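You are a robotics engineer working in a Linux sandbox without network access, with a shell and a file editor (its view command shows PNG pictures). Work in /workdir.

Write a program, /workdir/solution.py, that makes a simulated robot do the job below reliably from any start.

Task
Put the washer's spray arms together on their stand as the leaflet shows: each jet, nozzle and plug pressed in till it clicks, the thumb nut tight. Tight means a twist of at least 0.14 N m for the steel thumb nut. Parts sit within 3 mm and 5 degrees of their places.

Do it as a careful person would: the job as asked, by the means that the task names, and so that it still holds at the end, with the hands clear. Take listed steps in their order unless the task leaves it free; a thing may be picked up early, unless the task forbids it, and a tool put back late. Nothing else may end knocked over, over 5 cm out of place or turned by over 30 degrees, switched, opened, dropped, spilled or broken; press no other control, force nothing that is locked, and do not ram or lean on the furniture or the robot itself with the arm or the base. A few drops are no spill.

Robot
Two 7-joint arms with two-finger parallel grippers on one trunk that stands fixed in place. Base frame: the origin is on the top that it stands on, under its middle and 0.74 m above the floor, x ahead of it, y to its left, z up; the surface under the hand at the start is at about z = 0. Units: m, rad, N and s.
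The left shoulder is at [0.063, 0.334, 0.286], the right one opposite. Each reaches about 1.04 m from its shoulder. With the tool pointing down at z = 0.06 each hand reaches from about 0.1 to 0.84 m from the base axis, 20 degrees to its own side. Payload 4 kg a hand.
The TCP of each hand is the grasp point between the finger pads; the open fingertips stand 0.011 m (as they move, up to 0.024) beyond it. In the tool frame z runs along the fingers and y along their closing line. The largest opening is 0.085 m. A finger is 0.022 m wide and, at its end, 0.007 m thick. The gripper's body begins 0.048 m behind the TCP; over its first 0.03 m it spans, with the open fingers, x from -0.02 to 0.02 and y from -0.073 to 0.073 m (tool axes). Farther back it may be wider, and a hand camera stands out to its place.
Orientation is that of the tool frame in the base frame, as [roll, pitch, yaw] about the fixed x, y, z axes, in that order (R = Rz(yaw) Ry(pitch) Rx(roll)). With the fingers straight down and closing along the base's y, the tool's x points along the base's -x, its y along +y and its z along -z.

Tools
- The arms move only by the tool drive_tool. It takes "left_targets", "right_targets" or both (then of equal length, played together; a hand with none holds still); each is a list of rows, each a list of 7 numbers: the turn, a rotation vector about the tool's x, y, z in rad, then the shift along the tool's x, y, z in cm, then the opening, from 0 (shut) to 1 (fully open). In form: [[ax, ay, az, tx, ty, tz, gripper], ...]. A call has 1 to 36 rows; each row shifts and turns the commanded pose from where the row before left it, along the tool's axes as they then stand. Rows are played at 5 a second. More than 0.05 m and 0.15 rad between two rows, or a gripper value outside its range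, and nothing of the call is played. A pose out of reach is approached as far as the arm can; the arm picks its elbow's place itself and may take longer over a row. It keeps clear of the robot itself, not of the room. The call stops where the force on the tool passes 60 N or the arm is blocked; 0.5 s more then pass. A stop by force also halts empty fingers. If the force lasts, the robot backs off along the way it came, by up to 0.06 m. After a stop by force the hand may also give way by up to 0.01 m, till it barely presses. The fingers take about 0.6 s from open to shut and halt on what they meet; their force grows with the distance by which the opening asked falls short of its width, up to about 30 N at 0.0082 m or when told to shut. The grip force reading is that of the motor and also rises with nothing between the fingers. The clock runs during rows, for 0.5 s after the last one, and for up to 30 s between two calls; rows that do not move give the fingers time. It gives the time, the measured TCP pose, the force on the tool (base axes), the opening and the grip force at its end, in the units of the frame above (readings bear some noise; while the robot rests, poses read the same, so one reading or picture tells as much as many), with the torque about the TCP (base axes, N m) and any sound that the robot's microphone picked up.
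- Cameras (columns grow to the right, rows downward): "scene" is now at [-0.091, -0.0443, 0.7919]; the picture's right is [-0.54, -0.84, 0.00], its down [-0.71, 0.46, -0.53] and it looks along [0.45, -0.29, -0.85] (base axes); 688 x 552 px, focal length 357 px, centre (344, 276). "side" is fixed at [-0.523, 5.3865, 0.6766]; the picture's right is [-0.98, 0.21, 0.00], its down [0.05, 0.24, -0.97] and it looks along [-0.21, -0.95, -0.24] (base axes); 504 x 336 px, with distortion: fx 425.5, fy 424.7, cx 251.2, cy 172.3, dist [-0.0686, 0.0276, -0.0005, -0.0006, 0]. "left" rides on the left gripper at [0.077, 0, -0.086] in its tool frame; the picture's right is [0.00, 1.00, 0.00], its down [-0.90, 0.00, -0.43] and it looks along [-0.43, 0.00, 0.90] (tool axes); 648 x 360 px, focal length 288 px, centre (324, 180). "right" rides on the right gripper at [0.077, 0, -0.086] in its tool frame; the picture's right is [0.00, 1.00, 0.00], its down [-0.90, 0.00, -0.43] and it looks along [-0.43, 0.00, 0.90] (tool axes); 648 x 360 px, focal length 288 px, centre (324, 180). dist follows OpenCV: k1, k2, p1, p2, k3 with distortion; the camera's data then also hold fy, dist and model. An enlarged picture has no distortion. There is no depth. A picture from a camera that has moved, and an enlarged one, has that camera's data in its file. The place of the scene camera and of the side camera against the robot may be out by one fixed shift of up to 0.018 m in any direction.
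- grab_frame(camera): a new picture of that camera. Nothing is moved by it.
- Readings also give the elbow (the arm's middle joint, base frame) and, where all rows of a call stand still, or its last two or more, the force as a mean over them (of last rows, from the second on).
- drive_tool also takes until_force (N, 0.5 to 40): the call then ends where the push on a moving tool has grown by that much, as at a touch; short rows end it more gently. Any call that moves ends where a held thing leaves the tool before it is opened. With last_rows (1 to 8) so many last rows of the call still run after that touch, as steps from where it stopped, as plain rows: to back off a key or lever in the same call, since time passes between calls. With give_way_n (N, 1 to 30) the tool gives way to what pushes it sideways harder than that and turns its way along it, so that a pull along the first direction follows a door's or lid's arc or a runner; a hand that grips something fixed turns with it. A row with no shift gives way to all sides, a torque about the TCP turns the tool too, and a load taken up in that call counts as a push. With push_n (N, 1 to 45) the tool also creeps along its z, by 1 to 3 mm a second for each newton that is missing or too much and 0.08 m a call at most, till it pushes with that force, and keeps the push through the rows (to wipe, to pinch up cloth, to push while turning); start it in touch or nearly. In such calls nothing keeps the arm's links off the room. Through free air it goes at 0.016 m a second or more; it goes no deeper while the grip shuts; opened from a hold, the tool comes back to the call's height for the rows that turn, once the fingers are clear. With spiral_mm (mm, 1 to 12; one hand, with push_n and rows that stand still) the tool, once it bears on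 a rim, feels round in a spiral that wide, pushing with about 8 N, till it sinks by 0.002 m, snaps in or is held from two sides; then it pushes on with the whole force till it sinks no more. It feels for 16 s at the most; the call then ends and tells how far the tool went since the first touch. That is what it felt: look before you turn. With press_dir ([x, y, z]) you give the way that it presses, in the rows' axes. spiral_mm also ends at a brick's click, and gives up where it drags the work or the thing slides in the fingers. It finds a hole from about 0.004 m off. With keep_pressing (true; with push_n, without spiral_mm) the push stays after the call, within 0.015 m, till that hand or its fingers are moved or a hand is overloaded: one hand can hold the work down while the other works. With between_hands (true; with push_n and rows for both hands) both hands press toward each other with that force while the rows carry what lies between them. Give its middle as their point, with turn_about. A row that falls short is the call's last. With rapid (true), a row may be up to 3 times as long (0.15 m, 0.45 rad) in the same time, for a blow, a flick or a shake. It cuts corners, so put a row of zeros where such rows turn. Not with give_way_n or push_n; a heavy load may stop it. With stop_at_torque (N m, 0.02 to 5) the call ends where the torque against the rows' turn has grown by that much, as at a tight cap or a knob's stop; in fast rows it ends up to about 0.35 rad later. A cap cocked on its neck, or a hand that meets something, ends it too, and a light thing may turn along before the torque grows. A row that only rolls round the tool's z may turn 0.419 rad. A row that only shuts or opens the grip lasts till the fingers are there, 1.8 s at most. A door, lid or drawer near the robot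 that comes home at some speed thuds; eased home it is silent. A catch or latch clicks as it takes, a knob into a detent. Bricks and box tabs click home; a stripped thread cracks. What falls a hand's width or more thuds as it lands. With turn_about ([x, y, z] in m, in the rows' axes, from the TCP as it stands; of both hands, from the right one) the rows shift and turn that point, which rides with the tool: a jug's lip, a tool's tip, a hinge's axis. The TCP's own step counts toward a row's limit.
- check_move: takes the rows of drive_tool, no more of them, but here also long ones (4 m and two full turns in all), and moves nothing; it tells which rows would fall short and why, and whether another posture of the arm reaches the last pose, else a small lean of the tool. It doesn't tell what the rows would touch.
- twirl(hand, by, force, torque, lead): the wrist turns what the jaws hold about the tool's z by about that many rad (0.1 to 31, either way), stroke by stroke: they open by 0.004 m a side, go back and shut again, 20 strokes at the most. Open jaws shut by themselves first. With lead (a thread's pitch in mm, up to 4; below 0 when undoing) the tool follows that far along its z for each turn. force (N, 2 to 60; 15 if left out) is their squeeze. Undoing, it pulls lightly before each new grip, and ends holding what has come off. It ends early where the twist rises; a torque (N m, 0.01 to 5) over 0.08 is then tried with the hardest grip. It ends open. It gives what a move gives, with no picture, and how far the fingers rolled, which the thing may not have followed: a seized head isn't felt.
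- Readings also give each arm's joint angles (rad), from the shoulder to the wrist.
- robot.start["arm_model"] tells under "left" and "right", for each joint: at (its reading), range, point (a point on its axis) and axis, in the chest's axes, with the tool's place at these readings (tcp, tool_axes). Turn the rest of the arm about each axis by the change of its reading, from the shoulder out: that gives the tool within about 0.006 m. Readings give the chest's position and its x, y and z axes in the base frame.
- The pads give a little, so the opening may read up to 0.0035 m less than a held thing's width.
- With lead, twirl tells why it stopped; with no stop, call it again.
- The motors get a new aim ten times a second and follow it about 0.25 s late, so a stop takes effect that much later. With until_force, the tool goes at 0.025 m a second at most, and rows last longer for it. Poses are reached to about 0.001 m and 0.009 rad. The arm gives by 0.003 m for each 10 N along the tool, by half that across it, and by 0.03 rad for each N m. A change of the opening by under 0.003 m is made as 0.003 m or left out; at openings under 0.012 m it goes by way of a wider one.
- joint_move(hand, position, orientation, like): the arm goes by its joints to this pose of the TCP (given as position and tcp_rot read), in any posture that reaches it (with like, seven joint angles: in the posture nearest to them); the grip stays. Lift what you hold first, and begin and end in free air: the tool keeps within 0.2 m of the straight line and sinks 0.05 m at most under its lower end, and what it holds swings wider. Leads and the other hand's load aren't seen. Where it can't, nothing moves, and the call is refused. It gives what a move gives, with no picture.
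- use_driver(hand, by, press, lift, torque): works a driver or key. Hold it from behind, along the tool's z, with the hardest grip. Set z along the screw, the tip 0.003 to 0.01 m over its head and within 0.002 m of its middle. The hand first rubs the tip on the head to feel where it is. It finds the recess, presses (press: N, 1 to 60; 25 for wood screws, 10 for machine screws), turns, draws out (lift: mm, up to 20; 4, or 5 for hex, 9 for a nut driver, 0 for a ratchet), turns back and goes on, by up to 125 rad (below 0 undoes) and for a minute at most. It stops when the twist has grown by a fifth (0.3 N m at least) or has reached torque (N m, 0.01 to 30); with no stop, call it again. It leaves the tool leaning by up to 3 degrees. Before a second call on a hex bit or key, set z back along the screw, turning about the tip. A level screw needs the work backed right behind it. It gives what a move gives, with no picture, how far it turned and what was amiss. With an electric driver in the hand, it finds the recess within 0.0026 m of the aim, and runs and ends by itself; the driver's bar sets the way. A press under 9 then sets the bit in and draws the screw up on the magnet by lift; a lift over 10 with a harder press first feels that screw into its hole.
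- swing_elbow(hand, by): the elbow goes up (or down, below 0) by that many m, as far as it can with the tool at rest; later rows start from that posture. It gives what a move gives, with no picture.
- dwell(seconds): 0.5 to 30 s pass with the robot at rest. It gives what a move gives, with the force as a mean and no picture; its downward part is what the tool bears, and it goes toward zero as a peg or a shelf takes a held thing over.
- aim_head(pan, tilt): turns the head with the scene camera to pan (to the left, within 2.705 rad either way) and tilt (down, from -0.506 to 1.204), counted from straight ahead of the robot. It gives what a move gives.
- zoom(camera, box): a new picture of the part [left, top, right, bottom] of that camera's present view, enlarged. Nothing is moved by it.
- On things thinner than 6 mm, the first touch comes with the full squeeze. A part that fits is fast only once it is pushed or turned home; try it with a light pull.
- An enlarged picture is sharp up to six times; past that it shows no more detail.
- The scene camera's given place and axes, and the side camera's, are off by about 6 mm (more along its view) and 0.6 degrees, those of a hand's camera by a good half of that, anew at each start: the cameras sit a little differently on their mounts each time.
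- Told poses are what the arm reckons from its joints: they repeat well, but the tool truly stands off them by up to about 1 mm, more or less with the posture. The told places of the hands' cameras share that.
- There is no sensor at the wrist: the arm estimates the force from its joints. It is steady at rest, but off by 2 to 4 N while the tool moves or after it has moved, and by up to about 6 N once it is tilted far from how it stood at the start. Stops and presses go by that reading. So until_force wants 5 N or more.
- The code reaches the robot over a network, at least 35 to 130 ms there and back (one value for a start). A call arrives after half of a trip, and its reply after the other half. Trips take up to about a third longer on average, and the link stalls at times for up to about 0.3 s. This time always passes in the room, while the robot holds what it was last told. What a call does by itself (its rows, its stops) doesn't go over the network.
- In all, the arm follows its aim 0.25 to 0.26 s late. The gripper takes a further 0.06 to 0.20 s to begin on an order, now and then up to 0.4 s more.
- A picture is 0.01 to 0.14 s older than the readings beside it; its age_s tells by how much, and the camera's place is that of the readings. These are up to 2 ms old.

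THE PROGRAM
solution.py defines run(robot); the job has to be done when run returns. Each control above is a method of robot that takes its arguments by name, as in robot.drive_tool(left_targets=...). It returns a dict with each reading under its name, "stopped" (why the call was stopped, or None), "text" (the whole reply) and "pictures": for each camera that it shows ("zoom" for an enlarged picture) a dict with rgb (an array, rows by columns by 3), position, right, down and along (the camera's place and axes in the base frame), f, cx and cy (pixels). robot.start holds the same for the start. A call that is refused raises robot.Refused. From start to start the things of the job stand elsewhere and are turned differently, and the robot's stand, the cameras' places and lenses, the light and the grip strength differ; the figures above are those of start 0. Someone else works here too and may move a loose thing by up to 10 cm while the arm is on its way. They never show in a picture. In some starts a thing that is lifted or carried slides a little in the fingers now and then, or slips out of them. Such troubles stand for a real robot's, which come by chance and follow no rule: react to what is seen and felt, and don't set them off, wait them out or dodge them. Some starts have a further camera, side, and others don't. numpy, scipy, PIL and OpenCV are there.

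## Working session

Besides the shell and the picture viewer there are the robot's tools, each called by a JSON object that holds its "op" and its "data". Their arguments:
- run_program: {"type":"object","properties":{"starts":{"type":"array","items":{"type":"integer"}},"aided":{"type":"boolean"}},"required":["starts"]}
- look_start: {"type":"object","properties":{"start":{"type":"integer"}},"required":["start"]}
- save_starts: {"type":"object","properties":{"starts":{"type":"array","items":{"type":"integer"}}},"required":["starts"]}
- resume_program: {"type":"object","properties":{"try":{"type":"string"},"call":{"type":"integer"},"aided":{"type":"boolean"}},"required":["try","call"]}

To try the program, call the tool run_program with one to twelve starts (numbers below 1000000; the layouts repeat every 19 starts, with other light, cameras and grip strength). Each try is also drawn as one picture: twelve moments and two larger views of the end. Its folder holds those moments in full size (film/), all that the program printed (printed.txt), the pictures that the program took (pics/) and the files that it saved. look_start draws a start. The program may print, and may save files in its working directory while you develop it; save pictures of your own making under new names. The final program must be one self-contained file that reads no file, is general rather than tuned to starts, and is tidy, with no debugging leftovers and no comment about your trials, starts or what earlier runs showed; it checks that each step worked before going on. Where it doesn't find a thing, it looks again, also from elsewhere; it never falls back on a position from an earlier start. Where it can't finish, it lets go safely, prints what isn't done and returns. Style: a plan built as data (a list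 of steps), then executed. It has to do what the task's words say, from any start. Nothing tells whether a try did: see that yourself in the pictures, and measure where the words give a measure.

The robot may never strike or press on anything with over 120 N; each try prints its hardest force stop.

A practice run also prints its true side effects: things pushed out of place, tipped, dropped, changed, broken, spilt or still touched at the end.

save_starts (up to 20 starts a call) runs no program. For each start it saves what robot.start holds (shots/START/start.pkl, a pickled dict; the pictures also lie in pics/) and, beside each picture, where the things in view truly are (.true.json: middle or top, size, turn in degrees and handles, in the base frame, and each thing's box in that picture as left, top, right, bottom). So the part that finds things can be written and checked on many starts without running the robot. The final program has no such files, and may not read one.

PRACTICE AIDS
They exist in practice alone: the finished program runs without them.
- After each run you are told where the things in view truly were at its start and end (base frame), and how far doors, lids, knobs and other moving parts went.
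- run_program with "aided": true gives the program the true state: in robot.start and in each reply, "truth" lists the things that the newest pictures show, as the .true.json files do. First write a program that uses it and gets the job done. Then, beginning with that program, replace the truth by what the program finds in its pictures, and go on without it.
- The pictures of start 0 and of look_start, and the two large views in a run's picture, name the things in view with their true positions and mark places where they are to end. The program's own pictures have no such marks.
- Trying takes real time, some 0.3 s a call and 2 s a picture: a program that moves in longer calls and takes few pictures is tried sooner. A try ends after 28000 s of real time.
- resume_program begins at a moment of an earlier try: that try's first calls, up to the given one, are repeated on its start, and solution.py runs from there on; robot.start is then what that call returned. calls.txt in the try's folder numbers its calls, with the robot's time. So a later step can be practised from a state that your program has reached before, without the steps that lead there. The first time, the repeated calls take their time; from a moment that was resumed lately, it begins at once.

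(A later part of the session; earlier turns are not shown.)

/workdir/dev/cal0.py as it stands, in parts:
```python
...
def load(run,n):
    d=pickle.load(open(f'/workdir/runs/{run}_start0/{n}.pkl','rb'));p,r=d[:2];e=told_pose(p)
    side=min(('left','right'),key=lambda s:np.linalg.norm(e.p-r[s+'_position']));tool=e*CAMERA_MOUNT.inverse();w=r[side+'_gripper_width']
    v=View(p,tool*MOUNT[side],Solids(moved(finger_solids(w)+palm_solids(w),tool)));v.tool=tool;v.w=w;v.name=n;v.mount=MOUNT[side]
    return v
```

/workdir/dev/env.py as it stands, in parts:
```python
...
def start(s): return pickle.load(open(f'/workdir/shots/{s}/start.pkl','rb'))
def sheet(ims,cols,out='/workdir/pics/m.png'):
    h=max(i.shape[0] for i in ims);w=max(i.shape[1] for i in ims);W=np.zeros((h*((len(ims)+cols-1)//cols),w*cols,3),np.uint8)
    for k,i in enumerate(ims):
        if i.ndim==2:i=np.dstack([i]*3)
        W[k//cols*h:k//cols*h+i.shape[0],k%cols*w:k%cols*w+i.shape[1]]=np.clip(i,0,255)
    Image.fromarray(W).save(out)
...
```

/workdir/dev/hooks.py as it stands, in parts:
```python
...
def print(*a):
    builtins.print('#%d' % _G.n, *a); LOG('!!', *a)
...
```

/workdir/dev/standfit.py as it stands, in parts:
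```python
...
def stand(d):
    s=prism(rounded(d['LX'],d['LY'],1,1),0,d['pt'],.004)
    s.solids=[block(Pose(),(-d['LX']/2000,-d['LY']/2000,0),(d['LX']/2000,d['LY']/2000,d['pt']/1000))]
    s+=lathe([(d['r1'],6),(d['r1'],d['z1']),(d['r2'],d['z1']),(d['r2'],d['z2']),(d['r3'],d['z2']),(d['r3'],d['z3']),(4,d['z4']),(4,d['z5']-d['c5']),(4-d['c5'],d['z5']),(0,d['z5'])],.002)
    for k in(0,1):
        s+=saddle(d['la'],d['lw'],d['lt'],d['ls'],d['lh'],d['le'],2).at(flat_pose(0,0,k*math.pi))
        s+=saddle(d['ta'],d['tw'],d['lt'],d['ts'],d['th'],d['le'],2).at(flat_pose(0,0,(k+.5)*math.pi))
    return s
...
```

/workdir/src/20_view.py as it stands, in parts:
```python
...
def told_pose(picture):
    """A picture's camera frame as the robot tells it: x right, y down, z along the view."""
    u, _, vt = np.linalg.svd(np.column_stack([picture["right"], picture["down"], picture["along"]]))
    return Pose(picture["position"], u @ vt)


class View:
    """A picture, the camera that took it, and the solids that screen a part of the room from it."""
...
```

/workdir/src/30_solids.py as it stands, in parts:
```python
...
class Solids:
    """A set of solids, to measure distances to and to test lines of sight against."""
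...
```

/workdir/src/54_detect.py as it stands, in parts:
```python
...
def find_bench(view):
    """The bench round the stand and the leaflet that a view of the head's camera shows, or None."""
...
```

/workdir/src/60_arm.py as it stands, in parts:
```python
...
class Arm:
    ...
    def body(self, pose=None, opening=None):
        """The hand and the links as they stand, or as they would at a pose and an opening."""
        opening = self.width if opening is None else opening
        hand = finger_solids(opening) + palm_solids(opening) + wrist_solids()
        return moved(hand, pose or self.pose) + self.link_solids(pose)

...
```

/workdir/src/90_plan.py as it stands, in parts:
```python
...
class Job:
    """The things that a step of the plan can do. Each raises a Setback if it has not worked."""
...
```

{"op": "save_starts", "data": {"starts": [1039,1040,1041,1042,1043,1044,1045,1046,1047,1048,1049,1050,1051,1052,1053,1054,1055,1056,1057,1058]}}

```text
shots/1039: start.pkl, pics/000_scene.true.json, pics/000_right.true.json, pics/000_left.true.json, pics/000_side.true.json
shots/1040: start.pkl, pics/000_scene.true.json, pics/000_right.true.json, pics/000_left.true.json, pics/000_side.true.json
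shots/1041: start.pkl, pics/000_scene.true.json, pics/000_right.true.json, pics/000_left.true.json, pics/000_side.true.json
shots/1042: start.pkl, pics/000_scene.true.json, pics/000_right.true.json, pics/000_left.true.json, pics/000_side.true.json
shots/1043: start.pkl, pics/000_scene.true.json, pics/000_right.true.json, pics/000_left.true.json, pics/000_side.true.json
shots/1044: start.pkl, pics/000_scene.true.json, pics/000_right.true.json, pics/000_left.true.json, pics/000_side.true.json
shots/1045: start.pkl, pics/000_scene.true.json, pics/000_right.true.json, pics/000_left.true.json, pics/000_side.true.json
shots/1046: start.pkl, pics/000_scene.true.json, pics/000_right.true.json, pics/000_left.true.json, pics/000_side.true.json
shots/1047: start.pkl, pics/000_scene.true.json, pics/000_right.true.json, pics/000_left.true.json, pics/000_side.true.json
shots/1048: start.pkl, pics/000_scene.true.json, pics/000_right.true.json, pics/000_left.true.json, pics/000_side.true.json
shots/1049: start.pkl, pics/000_scene.true.json, pics/000_right.true.json, pics/000_left.true.json, pics/000_side.true.json
shots/1050: start.pkl, pics/000_scene.true.json, pics/000_right.true.json, pics/000_left.true.json, pics/000_side.true.json
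shots/1051: start.pkl, pics/000_scene.true.json, pics/000_right.true.json, pics/000_left.true.json, pics/000_side.true.json
shots/1052: start.pkl, pics/000_scene.true.json, pics/000_right.true.json, pics/000_left.true.json, pics/000_side.true.json
shots/1053: start.pkl, pics/000_scene.true.json, pics/000_right.true.json, pics/000_left.true.json, pics/000_side.true.json
shots/1054: start.pkl, pics/000_scene.true.json, pics/000_right.true.json, pics/000_left.true.json, pics/000_side.true.json
shots/1055: start.pkl, pics/000_scene.true.json, pics/000_right.true.json, pics/000_left.true.json, pics/000_side.true.json
shots/1056: start.pkl, pics/000_scene.true.json, pics/000_right.true.json, pics/000_left.true.json, pics/000_side.true.json
shots/1057: start.pkl, pics/000_scene.true.json, pics/000_right.true.json, pics/000_left.true.json, pics/000_side.true.json
shots/1058: start.pkl, pics/000_scene.true.json, pics/000_right.true.json, pics/000_left.true.json, pics/000_side.true.json
```

```bash
cd /workdir && cat > /tmp/t6.py <<'E'
exec(open('/workdir/dev/env.py').read())
for s in [20]+list(range(1000,1059)):
    d=start(s);p=d['pictures'];sc=p['scene'];head=[k for k in d if 'head' in k]
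    odd=np.linalg.norm(sc['position'][:2])>.3 or not head
    T=json.load(open(f'/workdir/shots/{s}/pics/000_scene.true.json'));T=T['things'] if isinstance(T,dict) else T
    st=[t for t in T if 'stand' in t['name']]
    r=''
    try:
        job=Job(type('R',(),{'start':d})());scr=Solids([x for a in job.arms for x in a.body()+[a.foot]]);b=find_bench(View(sc,told_pose(sc),scr))
        r='bench %s leaf %s %.0f'%(np.round(b.stand.p[:2]*1000),np.round(b.leaflet.p[:2]*1000),math.degrees(b.leaflet.yaw)) if b else 'NONE'
    except Exception as e: r='ERR %r'%e
    if odd or r[0]!='b' or not st or np.linalg.norm(b.stand.p[:2]-st[0]['centre'][:2])>.025 or 1: print(s,s%19,'ODD' if odd else '',np.round(sc['position'],2),round(sc['f']),sc['rgb'].shape[:2],'dist' in sc,r,st and st[0]['centre'][:2], 'side',np.round(p['side']['position'],1) if 'side' in p else None)
E
python3 /tmp/t6.py 2>&1 | cut -c1-190
```

```text
20 1 ODD [0.57 5.31 1.18] 421 (552, 688) False bench [347.  19.] leaf [255. 118.] 5 [] side [-2.   5.2  1.3]
1000 12  [-0.09 -0.02  0.79] 320 (552, 688) False bench [ 342. -114.] leaf [156. -66.] -5 [] side [-0.1  5.7  0.7]
1001 13  [-0.09 -0.03  0.79] 288 (552, 688) False bench [ 353. -245.] leaf [198.  -4.] -4 [] side [0.6 5.3 0.8]
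1002 14  [-0.09 -0.04  0.79] 294 (552, 688) False bench [ 383. -340.] leaf [184.   4.] -8 [] side [-0.6  5.4  1.1]
1003 15  [-0.09 -0.01  0.78] 295 (552, 688) False bench [372. -40.] leaf [203.  20.] -1 [] side [0.5 5.5 0.8]
1004 16  [-0.08 -0.01  0.79] 282 (552, 688) False bench [ 358. -150.] leaf [206.   3.] -0 [] side [-0.2  5.7  0.6]
1005 17  [-0.09 -0.03  0.79] 301 (552, 688) False bench [ 379. -350.] leaf [168. -22.] -5 [] side [-0.6  5.5  0.7]
1006 18  [-0.08 -0.    0.79] 297 (552, 688) False bench [371. -54.] leaf [207.   2.] -0 [] side [0.1 5.6 1.1]
1007 0  [-0.1  -0.05  0.79] 319 (552, 688) False bench [ 355. -461.] leaf [168. -48.] 0 [] side [0.1 5.2 0.9]
1008 1  [-0.09 -0.03  0.78] 297 (552, 688) False bench [ 371. -140.] leaf [215. -30.] -0 [] side [0.1 5.5 1. ]
1009 2  [-0.1  -0.02  0.78] 288 (552, 688) False bench [ 373. -138.] leaf [211.  19.] -1 [] side [0.4 5.7 1.4]
1010 3  [-0.1  -0.02  0.78] 277 (552, 688) False bench [ 370. -240.] leaf [178.  13.] -5 [] side [0.4 5.4 0.6]
1011 4  [-0.08 -0.    0.79] 336 (552, 688) False bench [279. -49.] leaf [172.  61.] -7 [] side [0.4 5.4 1.4]
1012 5  [-0.09 -0.02  0.78] 287 (552, 688) False bench [ 393. -165.] leaf [209.   2.] -0 [] side [0.3 5.7 1.4]
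1013 6  [-0.09 -0.04  0.79] 305 (552, 688) False bench [ 366. -442.] leaf [200.  -2.] -3 [] side [0.2 5.2 0.9]
1014 7  [-0.09 -0.01  0.78] 321 (552, 688) False bench [ 325. -100.] leaf [194.  -2.] 1 [] side [-0.3  5.7  0.7]
1015 8 ODD [0.6  5.42 1.26] 419 (552, 688) False NONE [] side [-1.9  5.4  1.3]
1016 9  [-0.09  0.02  0.78] 320 (552, 688) False bench [396. 142.] leaf [215.   6.] 1 [] side [0.5 5.7 0.9]
1017 10  [-0.1  -0.01  0.78] 351 (552, 688) False bench [335. -92.] leaf [179. -21.] 4 [] side [0.  5.5 1.1]
1018 11  [-0.08  0.01  0.79] 332 (552, 688) False bench [376.   1.] leaf [201.  14.] 1 [] side [0.3 5.7 0.8]
1019 12  [-0.09 -0.02  0.78] 262 (552, 688) False bench [341. -97.] leaf [156. -66.] -5 [] side [-0.   5.6  1.1]
1020 13  [-0.09 -0.03  0.79] 298 (552, 688) False bench [ 380. -234.] leaf [199.  -4.] -4 [] side [-0.2  5.5  0.7]
1021 14  [-0.1  -0.03  0.78] 322 (552, 688) False bench [ 381. -368.] leaf [183.   3.] -8 [] side [-0.5  5.3  1.4]
1022 15  [-0.09 -0.02  0.78] 336 (552, 688) False bench [373. -64.] leaf [203.  20.] -1 [] side [-0.4  5.7  1.1]
1023 16  [-0.08 -0.01  0.79] 326 (552, 688) False bench [ 379. -164.] leaf [205.   1.] -0 [] side [-0.5  5.5  1.4]
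1024 17  [-0.09 -0.04  0.79] 339 (552, 688) False bench [ 384. -336.] leaf [170. -21.] -6 [] side [0.4 5.2 1.2]
1025 18 ODD [0.55 5.4  1.31] 429 (552, 688) False bench [364. -25.] leaf [214.  91.] 12 [] side [-2.   5.3  1.3]
1026 0  [-0.08 -0.05  0.8 ] 330 (552, 688) False bench [ 373. -450.] leaf [169. -45.] 0 [] side [0.2 5.3 0.7]
1027 1  [-0.09 -0.02  0.78] 264 (552, 688) False bench [ 388. -162.] leaf [218. -30.] 0 [] side [0.4 5.3 1.3]
1028 2  [-0.09 -0.01  0.78] 291 (552, 688) False bench [ 377. -144.] leaf [211.  18.] -1 [] side [0.1 5.4 1.3]
1029 3  [-0.09 -0.04  0.79] 345 (552, 688) False bench [ 393. -240.] leaf [178.  11.] -5 [] side [0.7 5.1 1.4]
1030 4  [-0.09 -0.    0.78] 331 (552, 688) False bench [282. -44.] leaf [173.  60.] -7 [] side [0.1 5.7 0.6]
1031 5  [-0.09 -0.02  0.78] 299 (552, 688) False bench [ 374. -138.] leaf [207.   2.] -0 [] side [-0.6  5.7  0.6]
1032 6  [-0.07 -0.04  0.81] 260 (552, 688) False bench [ 369. -461.] leaf [199.  -2.] -3 [] side [-1.5  5.1  1.2]
1033 7  [-0.08 -0.01  0.79] 310 (552, 688) False bench [ 315. -102.] leaf [194.  -3.] 1 [] side [-0.3  5.7  0.7]
1034 8  [-0.09  0.    0.79] 264 (552, 688) False bench [382.  16.] leaf [216.  13.] -1 [] side [0.3 5.5 1.4]
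1035 9  [-0.09  0.01  0.78] 267 (552, 688) False bench [373. 168.] leaf [215.   5.] 1 [] side [0.7 5.9 1.3]
1036 10  [-0.1  -0.01  0.78] 336 (552, 688) False bench [ 316. -104.] leaf [179. -23.] 4 [] side [0.1 5.6 0.6]
1037 11  [-0.08  0.01  0.79] 340 (552, 688) False bench [390.   3.] leaf [202.  19.] 0 [] side [-1.2  5.6  1.3]
1038 12  [-0.09 -0.02  0.79] 277 (552, 688) False bench [315. -98.] leaf [156. -65.] -5 [] side [-0.2  5.5  1.2]
1039 13  [-0.1  -0.04  0.78] 264 (552, 688) False bench [ 366. -248.] leaf [200.  -4.] -3 [] side [0.5 5.3 0.9]
1040 14  [-0.09 -0.04  0.79] 338 (552, 688) False bench [ 380. -342.] leaf [185.   5.] -8 [] side [0.  5.4 0.6]
1041 15 ODD [-0.48  5.78  0.67] 610 (552, 688) False bench [ 368. -108.] leaf [281. -38.] 14 [] side [-1.8  5.6  0.7]
1042 16  [-0.09 -0.    0.78] 295 (552, 688) False bench [ 377. -152.] leaf [206.   1.] -0 [] side [-0.5  5.6  1.1]
1043 17  [-0.09 -0.04  0.79] 334 (552, 688) False bench [ 390. -340.] leaf [172. -21.] -5 [] side [0.1 5.4 0.8]
1044 18  [-0.08 -0.01  0.79] 326 (552, 688) False bench [386. -43.] leaf [207.   1.] -0 [] side [0.3 5.7 0.6]
1045 0  [-0.09 -0.05  0.8 ] 280 (552, 688) False bench [ 359. -455.] leaf [172. -44.] 0 [] side [0.2 5.2 1. ]
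1046 1  [-0.09 -0.02  0.78] 265 (552, 688) False bench [ 369. -147.] leaf [217. -31.] -0 [] side [-1.4  5.5  1.2]
1047 2  [-0.09 -0.01  0.78] 272 (552, 688) False bench [ 369. -148.] leaf [209.  19.] -1 [] side [0.1 5.6 0.8]
1048 3  [-0.1  -0.02  0.78] 269 (552, 688) False bench [ 360. -248.] leaf [178.  11.] -5 [] side [0.1 5.5 0.9]
1049 4 ODD [-1.85  5.56  0.92] 758 (552, 688) False NONE [] side [-0.5  5.6  1.4]
1050 5  [-0.09 -0.02  0.78] 296 (552, 688) False bench [ 372. -148.] leaf [206.   1.] -0 [] side [0.6 5.2 1.4]
1051 6  [-0.08 -0.05  0.8 ] 265 (552, 688) False bench [ 373. -463.] leaf [201. -10.] -2 [] side [0.4 5.  1.4]
1052 7  [-0.09 -0.01  0.78] 285 (552, 688) False bench [323. -94.] leaf [195.  -3.] 1 [] side [-0.5  5.6  1.2]
1053 8  [-0.08 -0.    0.79] 354 (552, 688) False bench [378.  -4.] leaf [211.  13.] -1 [] side [-0.1  5.8  0.8]
1054 9  [-0.09  0.02  0.78] 298 (552, 688) False bench [376. 164.] leaf [215.   6.] 1 [] side [-0.   5.9  1. ]
1055 10  [-0.09 -0.01  0.78] 344 (552, 688) False bench [ 314. -103.] leaf [179. -22.] 4 [] side [0.5 5.4 1. ]
1056 11  [-0.09  0.01  0.79] 275 (552, 688) False bench [375.  10.] leaf [202.  18.] -0 [] side [0.  5.8 0.7]
1057 12  [-0.09 -0.02  0.78] 257 (552, 688) False bench [ 327. -108.] leaf [155. -66.] -5 [] side [0.1 5.6 0.6]
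1058 13  [-0.1  -0.03  0.78] 296 (552, 688) False bench [ 375. -262.] leaf [198.  -5.] -3 [] side [-0.5  5.6  0.6]
```

```bash
cd /workdir && cat > /tmp/t7.py <<'E'
exec(open('/workdir/dev/env.py').read())
P={'left':[],'right':[]};gap=[]
for s in list(range(19))+[20]+list(range(1000,1059)):
    d=start(s)
    for k in P: P[k].append([*d[k+'_position'],*np.abs(d[k+'_tcp_rot'])])
    if s>=1000 and s<1019 or s in(20,1025,1041,1049): print(s,s%19,np.round(d['left_position'],2),np.round(d['right_position'],2),'head pan, tilt' in d)
for k in P: print(k,np.min(P[k],0),np.max(P[k],0))
print([k for k in start(20) if k not in start(0)],[k for k in start(0) if k not in start(20)])
ims=[start(s)['pictures'][c]['rgb'] for s in (1015,1025,1049) for c in('left','right')]
sheet(ims,2)
E
python3 /tmp/t7.py
```

```text
20 1 [ 0.54 -0.04  0.32] [ 0.43 -0.48  0.35] False
1000 12 [0.54 0.09 0.31] [ 0.32 -0.2   0.4 ] True
1001 13 [0.46 0.01 0.36] [ 0.35 -0.3   0.4 ] True
1002 14 [ 0.46 -0.03  0.37] [ 0.49 -0.52  0.3 ] True
1003 15 [0.36 0.09 0.4 ] [ 0.41 -0.22  0.39] True
1004 16 [0.54 0.08 0.33] [ 0.47 -0.27  0.31] True
1005 17 [ 0.54 -0.04  0.34] [ 0.43 -0.62  0.32] True
1006 18 [0.45 0.3  0.34] [ 0.45 -0.07  0.37] True
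1007 0 [ 0.54 -0.02  0.32] [ 0.37 -0.56  0.41] True
1008 1 [ 0.54 -0.03  0.34] [ 0.46 -0.5   0.35] True
1009 2 [0.54 0.08 0.33] [ 0.36 -0.28  0.37] True
1010 3 [ 0.46 -0.04  0.41] [ 0.39 -0.53  0.34] True
1011 4 [0.31 0.22 0.41] [ 0.37 -0.07  0.4 ] True
1012 5 [ 0.46 -0.03  0.41] [ 0.34 -0.31  0.4 ] True
1013 6 [ 0.45 -0.07  0.41] [ 0.38 -0.49  0.35] True
1014 7 [0.36 0.12 0.4 ] [ 0.42 -0.19  0.33] True
1015 8 [0.36 0.11 0.39] [ 0.41 -0.2   0.35] False
1016 9 [0.39 0.49 0.4 ] [0.37 0.07 0.35] True
1017 10 [0.44 0.12 0.33] [ 0.47 -0.28  0.34] True
1018 11 [0.41 0.21 0.35] [ 0.37 -0.07  0.34] True
1025 18 [0.34 0.32 0.4 ] [ 0.37 -0.04  0.4 ] False
1041 15 [0.36 0.1  0.4 ] [ 0.33 -0.18  0.41] False
1049 4 [0.4  0.23 0.34] [ 0.44 -0.14  0.35] False
left [ 0.307 -0.082  0.278  3.136  0.     3.138] [0.544 0.632 0.408 3.142 0.004 3.142]
right [ 0.314 -0.632  0.298  3.138  0.     3.138] [0.502 0.072 0.407 3.142 0.004 3.142]
[] ['head pan, tilt']
```

View /workdir/pics/m.png

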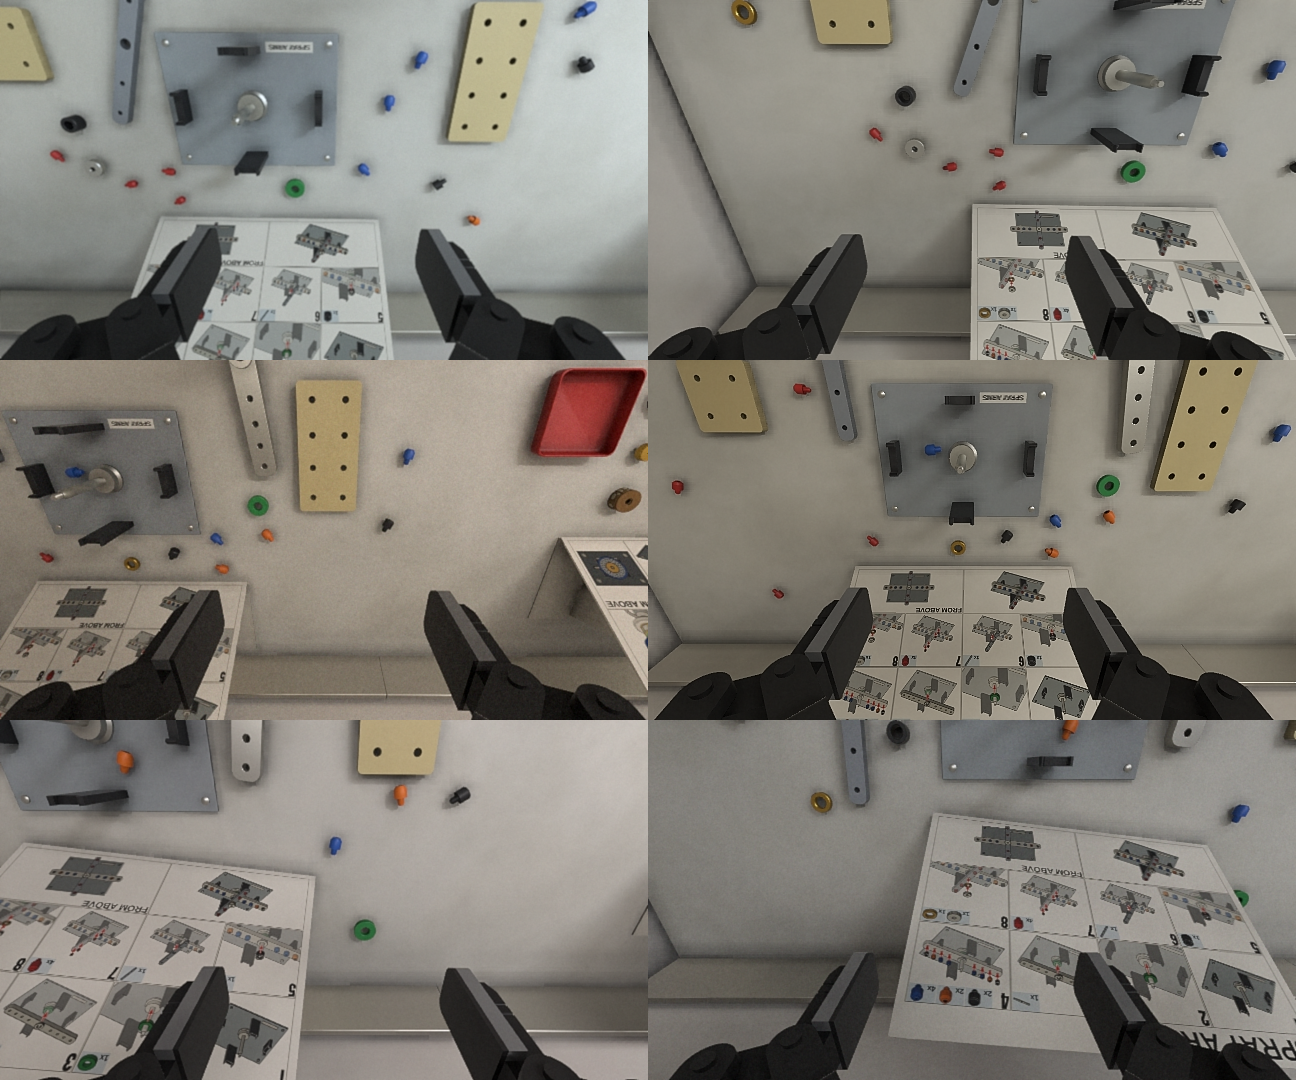

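```bash
cd /workdir && wc -l src/* && cat src/90_plan.py
```

```text
    14 src/00_head.py
   113 src/10_geometry.py
   111 src/20_view.py
    98 src/30_solids.py
   106 src/32_shapes.py
   119 src/34_fit.py
   137 src/40_robot_model.py
   112 src/42_router.py
   158 src/50_parts.py
   103 src/52_bench.py
   187 src/54_detect.py
   303 src/60_arm.py
   136 src/62_grasps.py
   111 src/70_scout.py
   271 src/72_planner.py
    76 src/74_gauges.py
   454 src/80_fitter.py
   101 src/90_plan.py
  2710 total
# ---------------------------------------------------------------- the job

# A part, and its seat in the stand's frame: x, y and z in mm, and its turn.
Place = namedtuple("Place", "kind x y z yaw", defaults=(0.0,))

LEAFLET_ORDER = [
    Place(RING, 0, 0, 24),
    Place(WASH_ARM, 0, 0, 34, math.pi / 2),
    *[Place(kind, 0, side * y, 52) for kind, y in ((BLUE_JET, 55), (BLUE_JET, 90), (ORANGE_JET, 122), (PLUG, 154))
      for side in (1, -1)],
    Place(SLEEVE, 0, 0, 58),
    Place(RINSE_ARM, 0, 0, 80),
    *[Place(NOZZLE, side * x, 0, 96) for x in (58, 106) for side in (1, -1)],
    Place(BUSH, 0, 0, 96),
    Place(NUT, 0, 0, 104),
]


class Job:
    """The things that a step of the plan can do. Each raises a Setback if it has not worked."""

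    def __init__(self, robot):
        self.robot, readings = robot, dict(robot.start)
        self.arms = [Arm(robot, side, readings) for side in ("left", "right")]
        for arm, other in zip(self.arms, self.arms[::-1]):
            arm.other = other
        self.head_pans = itertools.cycle((None, 0.0, -0.6, 0.6))
        self.scout = self.fitter = self.seat = None
        self.seats = {}

    def find_stand(self):
        pan, picture = next(self.head_pans), self.robot.start["pictures"]["scene"]
        if pan is not None:
            self.arms[0].call("aim_head", pan=pan, tilt=0.95)
            picture = self.arms[0].call("grab_frame", camera="scene")["pictures"]["scene"]
        screen = Solids([solid for arm in self.arms for solid in arm.body() + [arm.foot]])
        bench = find_bench(View(picture, told_pose(picture), screen))
        if bench is None:
            raise Setback("the head's camera does not show the stand")
        for arm in self.arms:
            arm.take_bench(bench)
        self.scout = Scout(bench, self.arms)
        if not self.scout.place_stand():
            raise Setback("the hands' cameras do not show the stand")
        self.fitter = Fitter(bench, self.arms, self.scout)
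        for place in LEAFLET_ORDER:
            pose = flat_pose(place.x / 1000, place.y / 1000, place.yaw, place.z / 1000)
            self.seats[place] = Thing(place.kind, bench.stand * pose)

    def find_parts(self):
        self.scout.survey([place.kind for place in LEAFLET_ORDER])
        self.scout.calibrate()

    def make_room(self, kind):
        seats = list(self.seats.values())
        last = max(number for number, seat in enumerate(seats) if seat.kind is kind)
        self.seat = seats[last]
        self.fitter.free(self.seat, solids_of(seats[:last]))

    def fit(self, place):
        self.seat = self.seats[place]
        self.fitter.fit_part(self.seat)

    def withdraw(self):
        if self.fitter is None:
            return
        self.fitter.let_go(self.seat)
        for arm in sorted(self.arms, key=lambda arm: arm.pose.p[2]):
            if not (arm.park() or arm.travel(arm.pose.at_height(0.3))):
                raise Setback(f"the {arm.side} arm finds no way out of the work")


Step = namedtuple("Step", "what action arguments attempts is_needed", defaults=((), 4, True))

PLAN = [
    Step("find the stand", Job.find_stand, attempts=8),
    Step("find the parts", Job.find_parts),
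    *[Step(f"keep the {kind.name} within reach", Job.make_room, (kind,), is_needed=False) for kind in KINDS[3:]],
    *[Step(f"fit the {place.kind.name}", Job.fit, (place,), attempts=12) for place in LEAFLET_ORDER],
]
LAST_STEP = Step("take the hands away", Job.withdraw)


def carry_out(job, step):
    """Try a step till it works. Tells whether it did."""
    for _ in range(step.attempts):
        try:
            step.action(job, *step.arguments)
            return True
        except Setback as setback:
            print(f"{step.what}: {setback}")
    return False


def run(robot):
    job, undone = Job(robot), list(PLAN)
    while undone and (carry_out(job, undone[0]) or not undone[0].is_needed):
        undone.pop(0)
    if not carry_out(job, LAST_STEP):
        undone.append(LAST_STEP)
    print("Not done: " + "; ".join(step.what for step in undone) if undone else "The spray arms are put together.")
```

```bash
cd /workdir && cat src/52_bench.py src/54_detect.py
```

```text
# ---------------------------------------------------------------- what is known of the bench

WORK_AREA = np.array([(-0.45, -0.62), (0.4, 0.64)])
BOARD_TOP = 0.014


class Bench:
    """The stand; the leaflet and the work place, given in the stand's frame; and the parts, loose or fitted."""

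    def __init__(self, stand, leaflet):
        self.stand, self.leaflet = stand, leaflet
        self.boards, self.loose, self.fitted = [], [], []
        self.chart = Chart(stand.p[:2] + WORK_AREA[0], stand.p[:2] + WORK_AREA[1], 0.003)
        self.wood = np.zeros(self.chart.shape, bool)

    def holds(self, points, border=0.0):
        local = self.stand.into(points)[..., :2]
        return np.all((local > WORK_AREA[0] + border) & (local < WORK_AREA[1] - border), axis=-1)

    def furniture(self):
        """The skirting, the walls, the next work place, the robot's mast and the leaflet."""
        stand = self.stand
        solids = [block(stand, (0.41, -1.0, 0.0), (0.6, 2.0, 0.1), 0.005),
                  block(stand, (0.42, -1.0, 0.0), (0.6, 2.0, 1.5), 0.008),
                  block(stand, (-1.0, -0.8, 0.0), (0.6, -0.635, 1.5), 0.015),
                  block(stand, (0.1, 0.68, 0.0), (0.41, 1.6, 0.27), 0.015),
                  block(stand, (-0.45, 0.68, 0.0), (0.1, 1.6, 0.06), 0.015),
                  drum(Pose(), 0.051, 0.0, 0.09, 0.003),
                  block(Pose(), (-0.16, -0.028, 0.085), (0.079, 0.028, 0.111), 0.004),
                  block(Pose(), (-0.12, -0.02, 0.1), (0.02, 0.02, 0.6), 0.02),
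                  block(Pose(), (-0.12, -0.045, 0.6), (0.045, 0.045, 0.9), 0.015)]
        return solids + moved(LEAFLET.solids, stand * self.leaflet, 0.002)

    def solids(self):
        plate, *uprights = moved(STAND.solids, self.stand)
        return (self.furniture() + self.boards + [plate] + moved(uprights, Pose(), 0.001)
                + solids_of(self.loose, 0.001) + solids_of(self.fitted))

    def shelves(self):
        """The level faces that a part may lie on, as boxes, the highest first."""
        boxes = moved(STAND.solids[:1], self.stand) + self.boards
        boxes += [thing.solids()[-1] for thing in self.loose + self.fitted if thing.kind.form == "bar"]
        return sorted(boxes, key=lambda shelf: -shelf.pose.p[2] - shelf.half[2])

    def levels_along(self, view, pixel, height):
        """Each level on which a thing may rest that shows at a pixel with a point `height` over its foot,
        with that point."""
        found = []
        for shelf in self.shelves():
            level = shelf.pose.p[2] + shelf.half[2]
            point = view.on_plane(pixel, level + height)
            if level + height < view.eye.p[2] and np.all(np.abs(shelf.pose.into(point)[:2]) < shelf.half[:2]):
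                found.append((level, point))
                if level < 0.03:
                    return found
        return found + [(0.0, view.on_plane(pixel, height))]

    def level_under(self, thing):
        for shelf in self.shelves():
            level = shelf.pose.p[2] + shelf.half[2]
            if level < thing.middle[2] and np.all(np.abs(shelf.pose.into(thing.middle)[:2]) < shelf.half[:2]):
                return level
        return 0.0

    def note_boards(self, view, is_wood, is_clear):
        """Add a view's wooden pixels to the chart, and box in each wooden patch."""
        points = np.concatenate([self.chart.points(0.002), self.chart.points(BOARD_TOP)])
        seen, wood = (np.minimum(*np.split(view.sample(np.float32(mask), view.pixels(points), cv2.BORDER_CONSTANT), 2))
                      for mask in (is_clear, is_wood))
        is_steep = unit(view.eye.p - self.chart.points(0.0))[..., 2] > 0.65
        self.wood = np.where(is_steep & (seen > 0.99), wood > 0.3, self.wood)
        patches = ndimage.binary_opening(ndimage.binary_closing(self.wood), iterations=2)
        labels, count = ndimage.label(patches)
        self.boards = []
        for label in range(1, count + 1):
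            cells = np.argwhere(labels == label)
            if len(cells) * self.chart.cell ** 2 > 0.0015:
                (x, y), sides, angle = cv2.minAreaRect(self.chart.place(cells, 0.0)[:, :2].astype(np.float32))
                half = np.array(sides) / 2 + self.chart.cell / 2
                frame = flat_pose(x, y, math.radians(angle))
                self.boards.append(block(frame, (*-half, 0.0), (*half, BOARD_TOP), 0.001))

    def note(self, thing):
        """Take in a sighting: of things that claim the same room, a bar stays, or else the better seen one."""
        def rank(one):
            return one.kind.form == "bar", one.merit

        rivals = [known for known in self.loose
                  if known.kind is thing.kind and thing.kind.form == "bar" or known.overlaps(thing)]
        if all(rank(thing) > rank(rival) for rival in rivals):
            self.loose = [known for known in self.loose if known not in rivals] + [thing]

    @contextlib.contextmanager
    def without(self, thing):
        loose = self.loose
        self.loose = [other for other in loose if other is not thing]
        try:
            yield
        finally:
            self.loose = loose

    def of_kind(self, kind):
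        return [thing for thing in self.loose if thing.kind is kind]
# ---------------------------------------------------------------- finding things in pictures

HUES = {"red": (-60, -12), "orange": (-16, 17), "yellow": (5, 50), "green": (75, 145), "blue": (160, 215)}
NEW_MERIT, KNOWN_MERIT = 0.47, 0.33


def plate_places(view):
    """The likeliest places of the stand's grey-blue plate in a picture of the head's camera, with their scores."""
    chart = Chart((0.1, -0.9), (0.8, 0.9), 0.004)
    pixels = view.pixels(chart.points(PLATE_TOP))
    colours, inside = view.sample(view.log, pixels), view.holds(pixels)
    if not inside.any():
        return []
    bright, warm, _ = shades(colours - np.median(colours[inside], 0))
    plate = np.clip((-warm - 0.06) / 0.1, 0, 1) * (bright < 0.05) * (bright > -1.0) * (warm > -0.6) * inside
    beyond = (np.abs(np.stack(np.indices((91, 91)), -1) - 45) * chart.cell - PLATE_HALF).max(-1)
    within, around = beyond < 0, (beyond > 0.004) & (beyond < 0.03)
    kernel = within / within.sum() - around / around.sum()
    scores = cv2.filter2D(plate.astype(np.float32), -1, kernel.astype(np.float32), borderType=cv2.BORDER_CONSTANT)
    return [(score, chart.place(cell[::-1], 0.0)) for score, cell in peaks(scores, 30, 0.2)[:2]]


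def find_bench(view):
    """The bench round the stand and the leaflet that a view of the head's camera shows, or None."""
    for _, place in plate_places(view):
        starts = scan(STAND, [flat_pose(*place[:2], a) for a in (-0.06, 0, 0.06)], [view], (0.03, 0.03, 0), 0.003, count=3)
        stand = best_fit(STAND, starts, [view], freedom((0.01, 0.01, 0.006), (0.008, 0.008, 0.02)), reaches=(4, 3, 2))
        poses = [stand.pose * flat_pose(0.19, 0, a) for a in np.linspace(-0.2, 0.2, 9)]
        starts = scan(LEAFLET, poses, [view], (0.08, 0.12, 0), 0.005, count=5)
        leaflet = best_fit(LEAFLET, starts, [view], freedom((0.01, 0.01, 0.002), (0.005, 0.01, 0.04)), reaches=(4, 3, 2))
        if min(stand.support, leaflet.support) > 0.45 and min(stand.seen, leaflet.seen) > 0.4:
            behind = stand.pose.inverse() * leaflet.pose
            return Bench(flat_pose(*stand.pose.p[:2], stand.pose.yaw), flat_pose(*behind.p[:2], behind.yaw))
    return None


def camera_mount(pictures):
    """Where a hand's camera truly sits, from pictures of the finger pads, each with its opening."""
    sights = [(pad_shape(opening), View(picture, CAMERA_MOUNT)) for picture, opening in pictures]
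    starts = scan(sights[0][0], [Pose()], [sights[0][1]], (0.012, 0.012, 0.012), 0.0015, count=3)
    fits = [fit(sights, Pose(), freedom([0.005] * 3, [0.007] * 3), None, start, (12, 8, 4, 3, 2)) for start in starts]
    best = max(fits, key=lambda result: result.support)
    return best.pose.inverse() * CAMERA_MOUNT, best.support


def peaks(image, radius, least):
    """The local maxima of an image over `least`, highest first, as (value, (column, row))."""
    is_top = (image >= ndimage.maximum_filter(image, 2 * round(radius) + 1)) & (image > least)
    labels, count = ndimage.label(is_top)
    found = [(float(image[round(v), round(u)]), np.array([u, v]))
             for v, u in ndimage.center_of_mass(is_top, labels, range(1, count + 1))]
    return sorted(found, key=lambda entry: -entry[0])


class Survey:
    """One view of the bench, read for the parts that lie in it."""

    def __init__(self, view, bench):
        self.view, self.bench, self.masks = view, bench, {}
        self.fixed = moved(STAND.solids[1:], bench.stand) + solids_of(bench.fitted)
        self.known = self.fixed + bench.furniture() + view.screen.members
        ground = view.on_plane(np.stack(np.indices((view.height, view.width))[::-1], -1), 0.0)
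        bars = solids_of(thing for thing in bench.fitted if thing.kind.form == "bar")
        hidden = view.cover(solids_of(thing for thing in bench.fitted if thing.kind.form != "bar")
                            + bench.furniture() + view.screen.members) | view.cover(self.fixed) & ~view.cover(bars)
        self.is_clear = bench.holds(ground) & ~ndimage.binary_dilation(hidden, iterations=2)
        self.scale = 1 / view.pixel_size(ground[view.height // 2, view.width // 2])
        table = self.is_clear & ~view.cover(bench.shelves())
        self.table_share = table.mean()
        white = np.median(view.log[table if self.table_share > 0.05 else np.ones_like(table)], 0)
        self.bright, warm, green = shades(view.log - white)
        self.hue, self.strength = np.degrees(np.arctan2(1.15 * green, warm)), np.hypot(1.15 * green, warm)

    def darkness(self, size):
        """By how much each pixel is darker than what lies round it within `size`."""
        across = 2 * round(size * self.scale / 2) + 1
        return cv2.morphologyEx(self.bright, cv2.MORPH_BLACKHAT, np.ones((across, across), np.uint8))

    def hue_between(self, low, high):
        return (self.hue - low) % 360 < high - low

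    def mask(self, colour):
        if colour not in self.masks:
            self.masks[colour] = self.pixels_of(colour)
        return self.masks[colour]

    def pixels_of(self, colour):
        if colour == "black":
            return (self.strength < 0.45) & ((self.darkness(0.06) > 0.55) | (self.bright < -1.2))
        if colour == "wood":
            return (self.strength > 0.2) & (self.strength < 0.8) & self.hue_between(5, 55) & (self.bright > -0.95)
        return (self.strength > 0.45) & self.hue_between(*HUES[colour])

    def blobs(self, colour, size):
        """The pixels round which a colour gathers."""
        share = cv2.GaussianBlur((self.mask(colour) & self.is_clear).astype(np.float32), (0, 0), size * self.scale)
        return [pixel for _, pixel in peaks(share, 1.6 * size * self.scale, 0.3)[:10]]

    def holes(self):
        """The pixels of small dark spots."""
        dark = cv2.GaussianBlur(self.darkness(0.02) * (self.strength < 0.9), (0, 0), 0.002 * self.scale)
        return [pixel for _, pixel in peaks(dark * self.is_clear, 0.008 * self.scale, 0.25)[:60]]

    def colour_match(self, thing):
        """How well a thing's outline is filled by its colour, and no more than that, from 0 to 1."""
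        if thing.kind.colour in ("steel", "grey"):
            body = self.view.cover(thing.solids()) & self.is_clear
            return float(np.mean(self.strength[body] < 0.33)) if body.any() else 0.0
        body, mask = self.view.cover(thing.solids()), self.mask(thing.kind.colour)
        outside = ndimage.distance_transform_edt(~body) / self.scale
        inside, around = body & self.is_clear, (outside > 0.002) & (outside < 0.006) & self.is_clear
        if not inside.any() or not around.any():
            return 0.0
        return min(1.0, mask[inside].mean() / (0.85 if thing.kind.form == "peg" else 0.7)) * (1 - mask[around].mean())

    def judge(self, kind, starts):
        """The thing of this kind that fits best from one of these poses, with its merit."""
        result = best_fit(kind.shape, starts, [self.view], lying_freedom(kind), Solids(self.known), (4, 3, 2))
        thing = Thing(kind, result.pose)
        thing.merit = result.support * self.colour_match(thing) * min(1.0, result.seen / (0.55 if kind.form == "bar" else 0.8))
        return thing

    def small_part(self, kind, pixel, height):
        """The best reading of a blob as a washer or peg: upright, on its head or on its side."""
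        tried = []
        for level, point in self.bench.levels_along(self.view, pixel, height):
            postures = [[UP] if kind.form == "washer" else [-UP]]
            if kind.form == "peg" or kind is SLEEVE:
                postures.append([heading(a) for a in np.arange(24 if kind.form == "peg" else 12) * math.pi / 12])
            for axes in postures:
                poses = [resting(kind, point, axis, level) for axis in axes]
                reach = 0.6 * kind.radius
                tried.append(self.judge(kind, scan(kind.shape, poses, [self.view], (reach, reach, 0), 0.0012, count=2)))
        return max(tried, key=lambda thing: thing.merit)

    def bar(self, kind, holes):
        """The bar whose row of holes lies best on the dark spots, or None."""
        spots = np.array([self.view.on_plane(pixel, kind.height) for pixel in holes]).reshape(-1, 3)
        places, found = np.array(kind.holes + [0.0]), []
        for a, b in itertools.combinations(spots, 2):
            gap = np.linalg.norm(b - a)
            for first in places[np.abs(places[None] - places[:, None] - gap).min(1) < 0.003] if gap > 0.025 else ():
                row = a + (places - first)[:, None] * (b - a) / gap
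                misses = np.linalg.norm(row[:, None] - spots, axis=2).min(1)
                if np.sum(misses < 0.004) >= 3:
                    pose = flat_pose(*row[-1, :2], math.atan2(b[1] - a[1], b[0] - a[0]))
                    found.append((np.maximum(1 - misses / 0.008, 0).sum(), pose))
        starts = []
        for _, pose in sorted(found, key=lambda entry: -entry[0]):
            if len(starts) < 4 and all(np.linalg.norm(pose.p - start.p) > 0.01 for start in starts):
                starts.append(pose)
        return max((self.judge(kind, [start]) for start in starts), key=lambda thing: thing.merit, default=None)

    def sightings(self, kind, holes):
        if kind.form == "bar":
            return [thing for thing in [self.bar(kind, holes)] if thing]
        if kind is NUT:
            bars = [thing for thing in self.bench.loose + self.bench.fitted if thing.kind.form == "bar"]
            drilled = self.view.cover(self.bench.boards + solids_of(bars))
            return [self.small_part(kind, pixel, kind.height) for pixel in holes
                    if not drilled[round(pixel[1]), round(pixel[0])]]
        size = (0.55 if kind.form == "peg" else 0.75) * kind.radius
        return [self.small_part(kind, pixel, kind.height / 2) for pixel in self.blobs(kind.colour, size)]

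    def is_in_view(self, thing):
        others = Solids(self.known + solids_of(known for known in self.bench.loose if known is not thing))
        share = visible_edges(thing.kind.shape, thing.pose, self.view, others)[-1]
        return share > (0.6 if thing.kind.form == "bar" else 0.85)

    def take_in(self, focus=None):
        """Note the boards and the parts, in place of the focus and of all that should be in view."""
        bench, holes = self.bench, self.holes()
        if self.table_share > 0.3:
            bench.note_boards(self.view, self.mask("wood"), self.is_clear)
        for kind in KINDS:
            expected = [thing for thing in bench.of_kind(kind) if thing is focus or self.is_in_view(thing)]
            bench.loose = [thing for thing in bench.loose if thing not in expected]
            found = [thing for thing in self.sightings(kind, holes) if thing.merit > NEW_MERIT]
            again = [self.judge(kind, [thing.pose.raised(bench.level_under(thing) - thing.foot)]) for thing in expected]
            for thing in found + [thing for thing in again if thing.merit > KNOWN_MERIT]:
                if bench.holds(thing.middle) and not thing.sinks_into(self.fixed):
                    bench.note(thing)


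def lying_freedom(kind):
    """How far the pose of a part that rests on the bench may be off a first guess."""
    return freedom((0.004, 0.004, 0.0006), (0.004, 0.004, {"washer": 0.03, "bar": 0.03, "peg": 0.2}[kind.form]))
```

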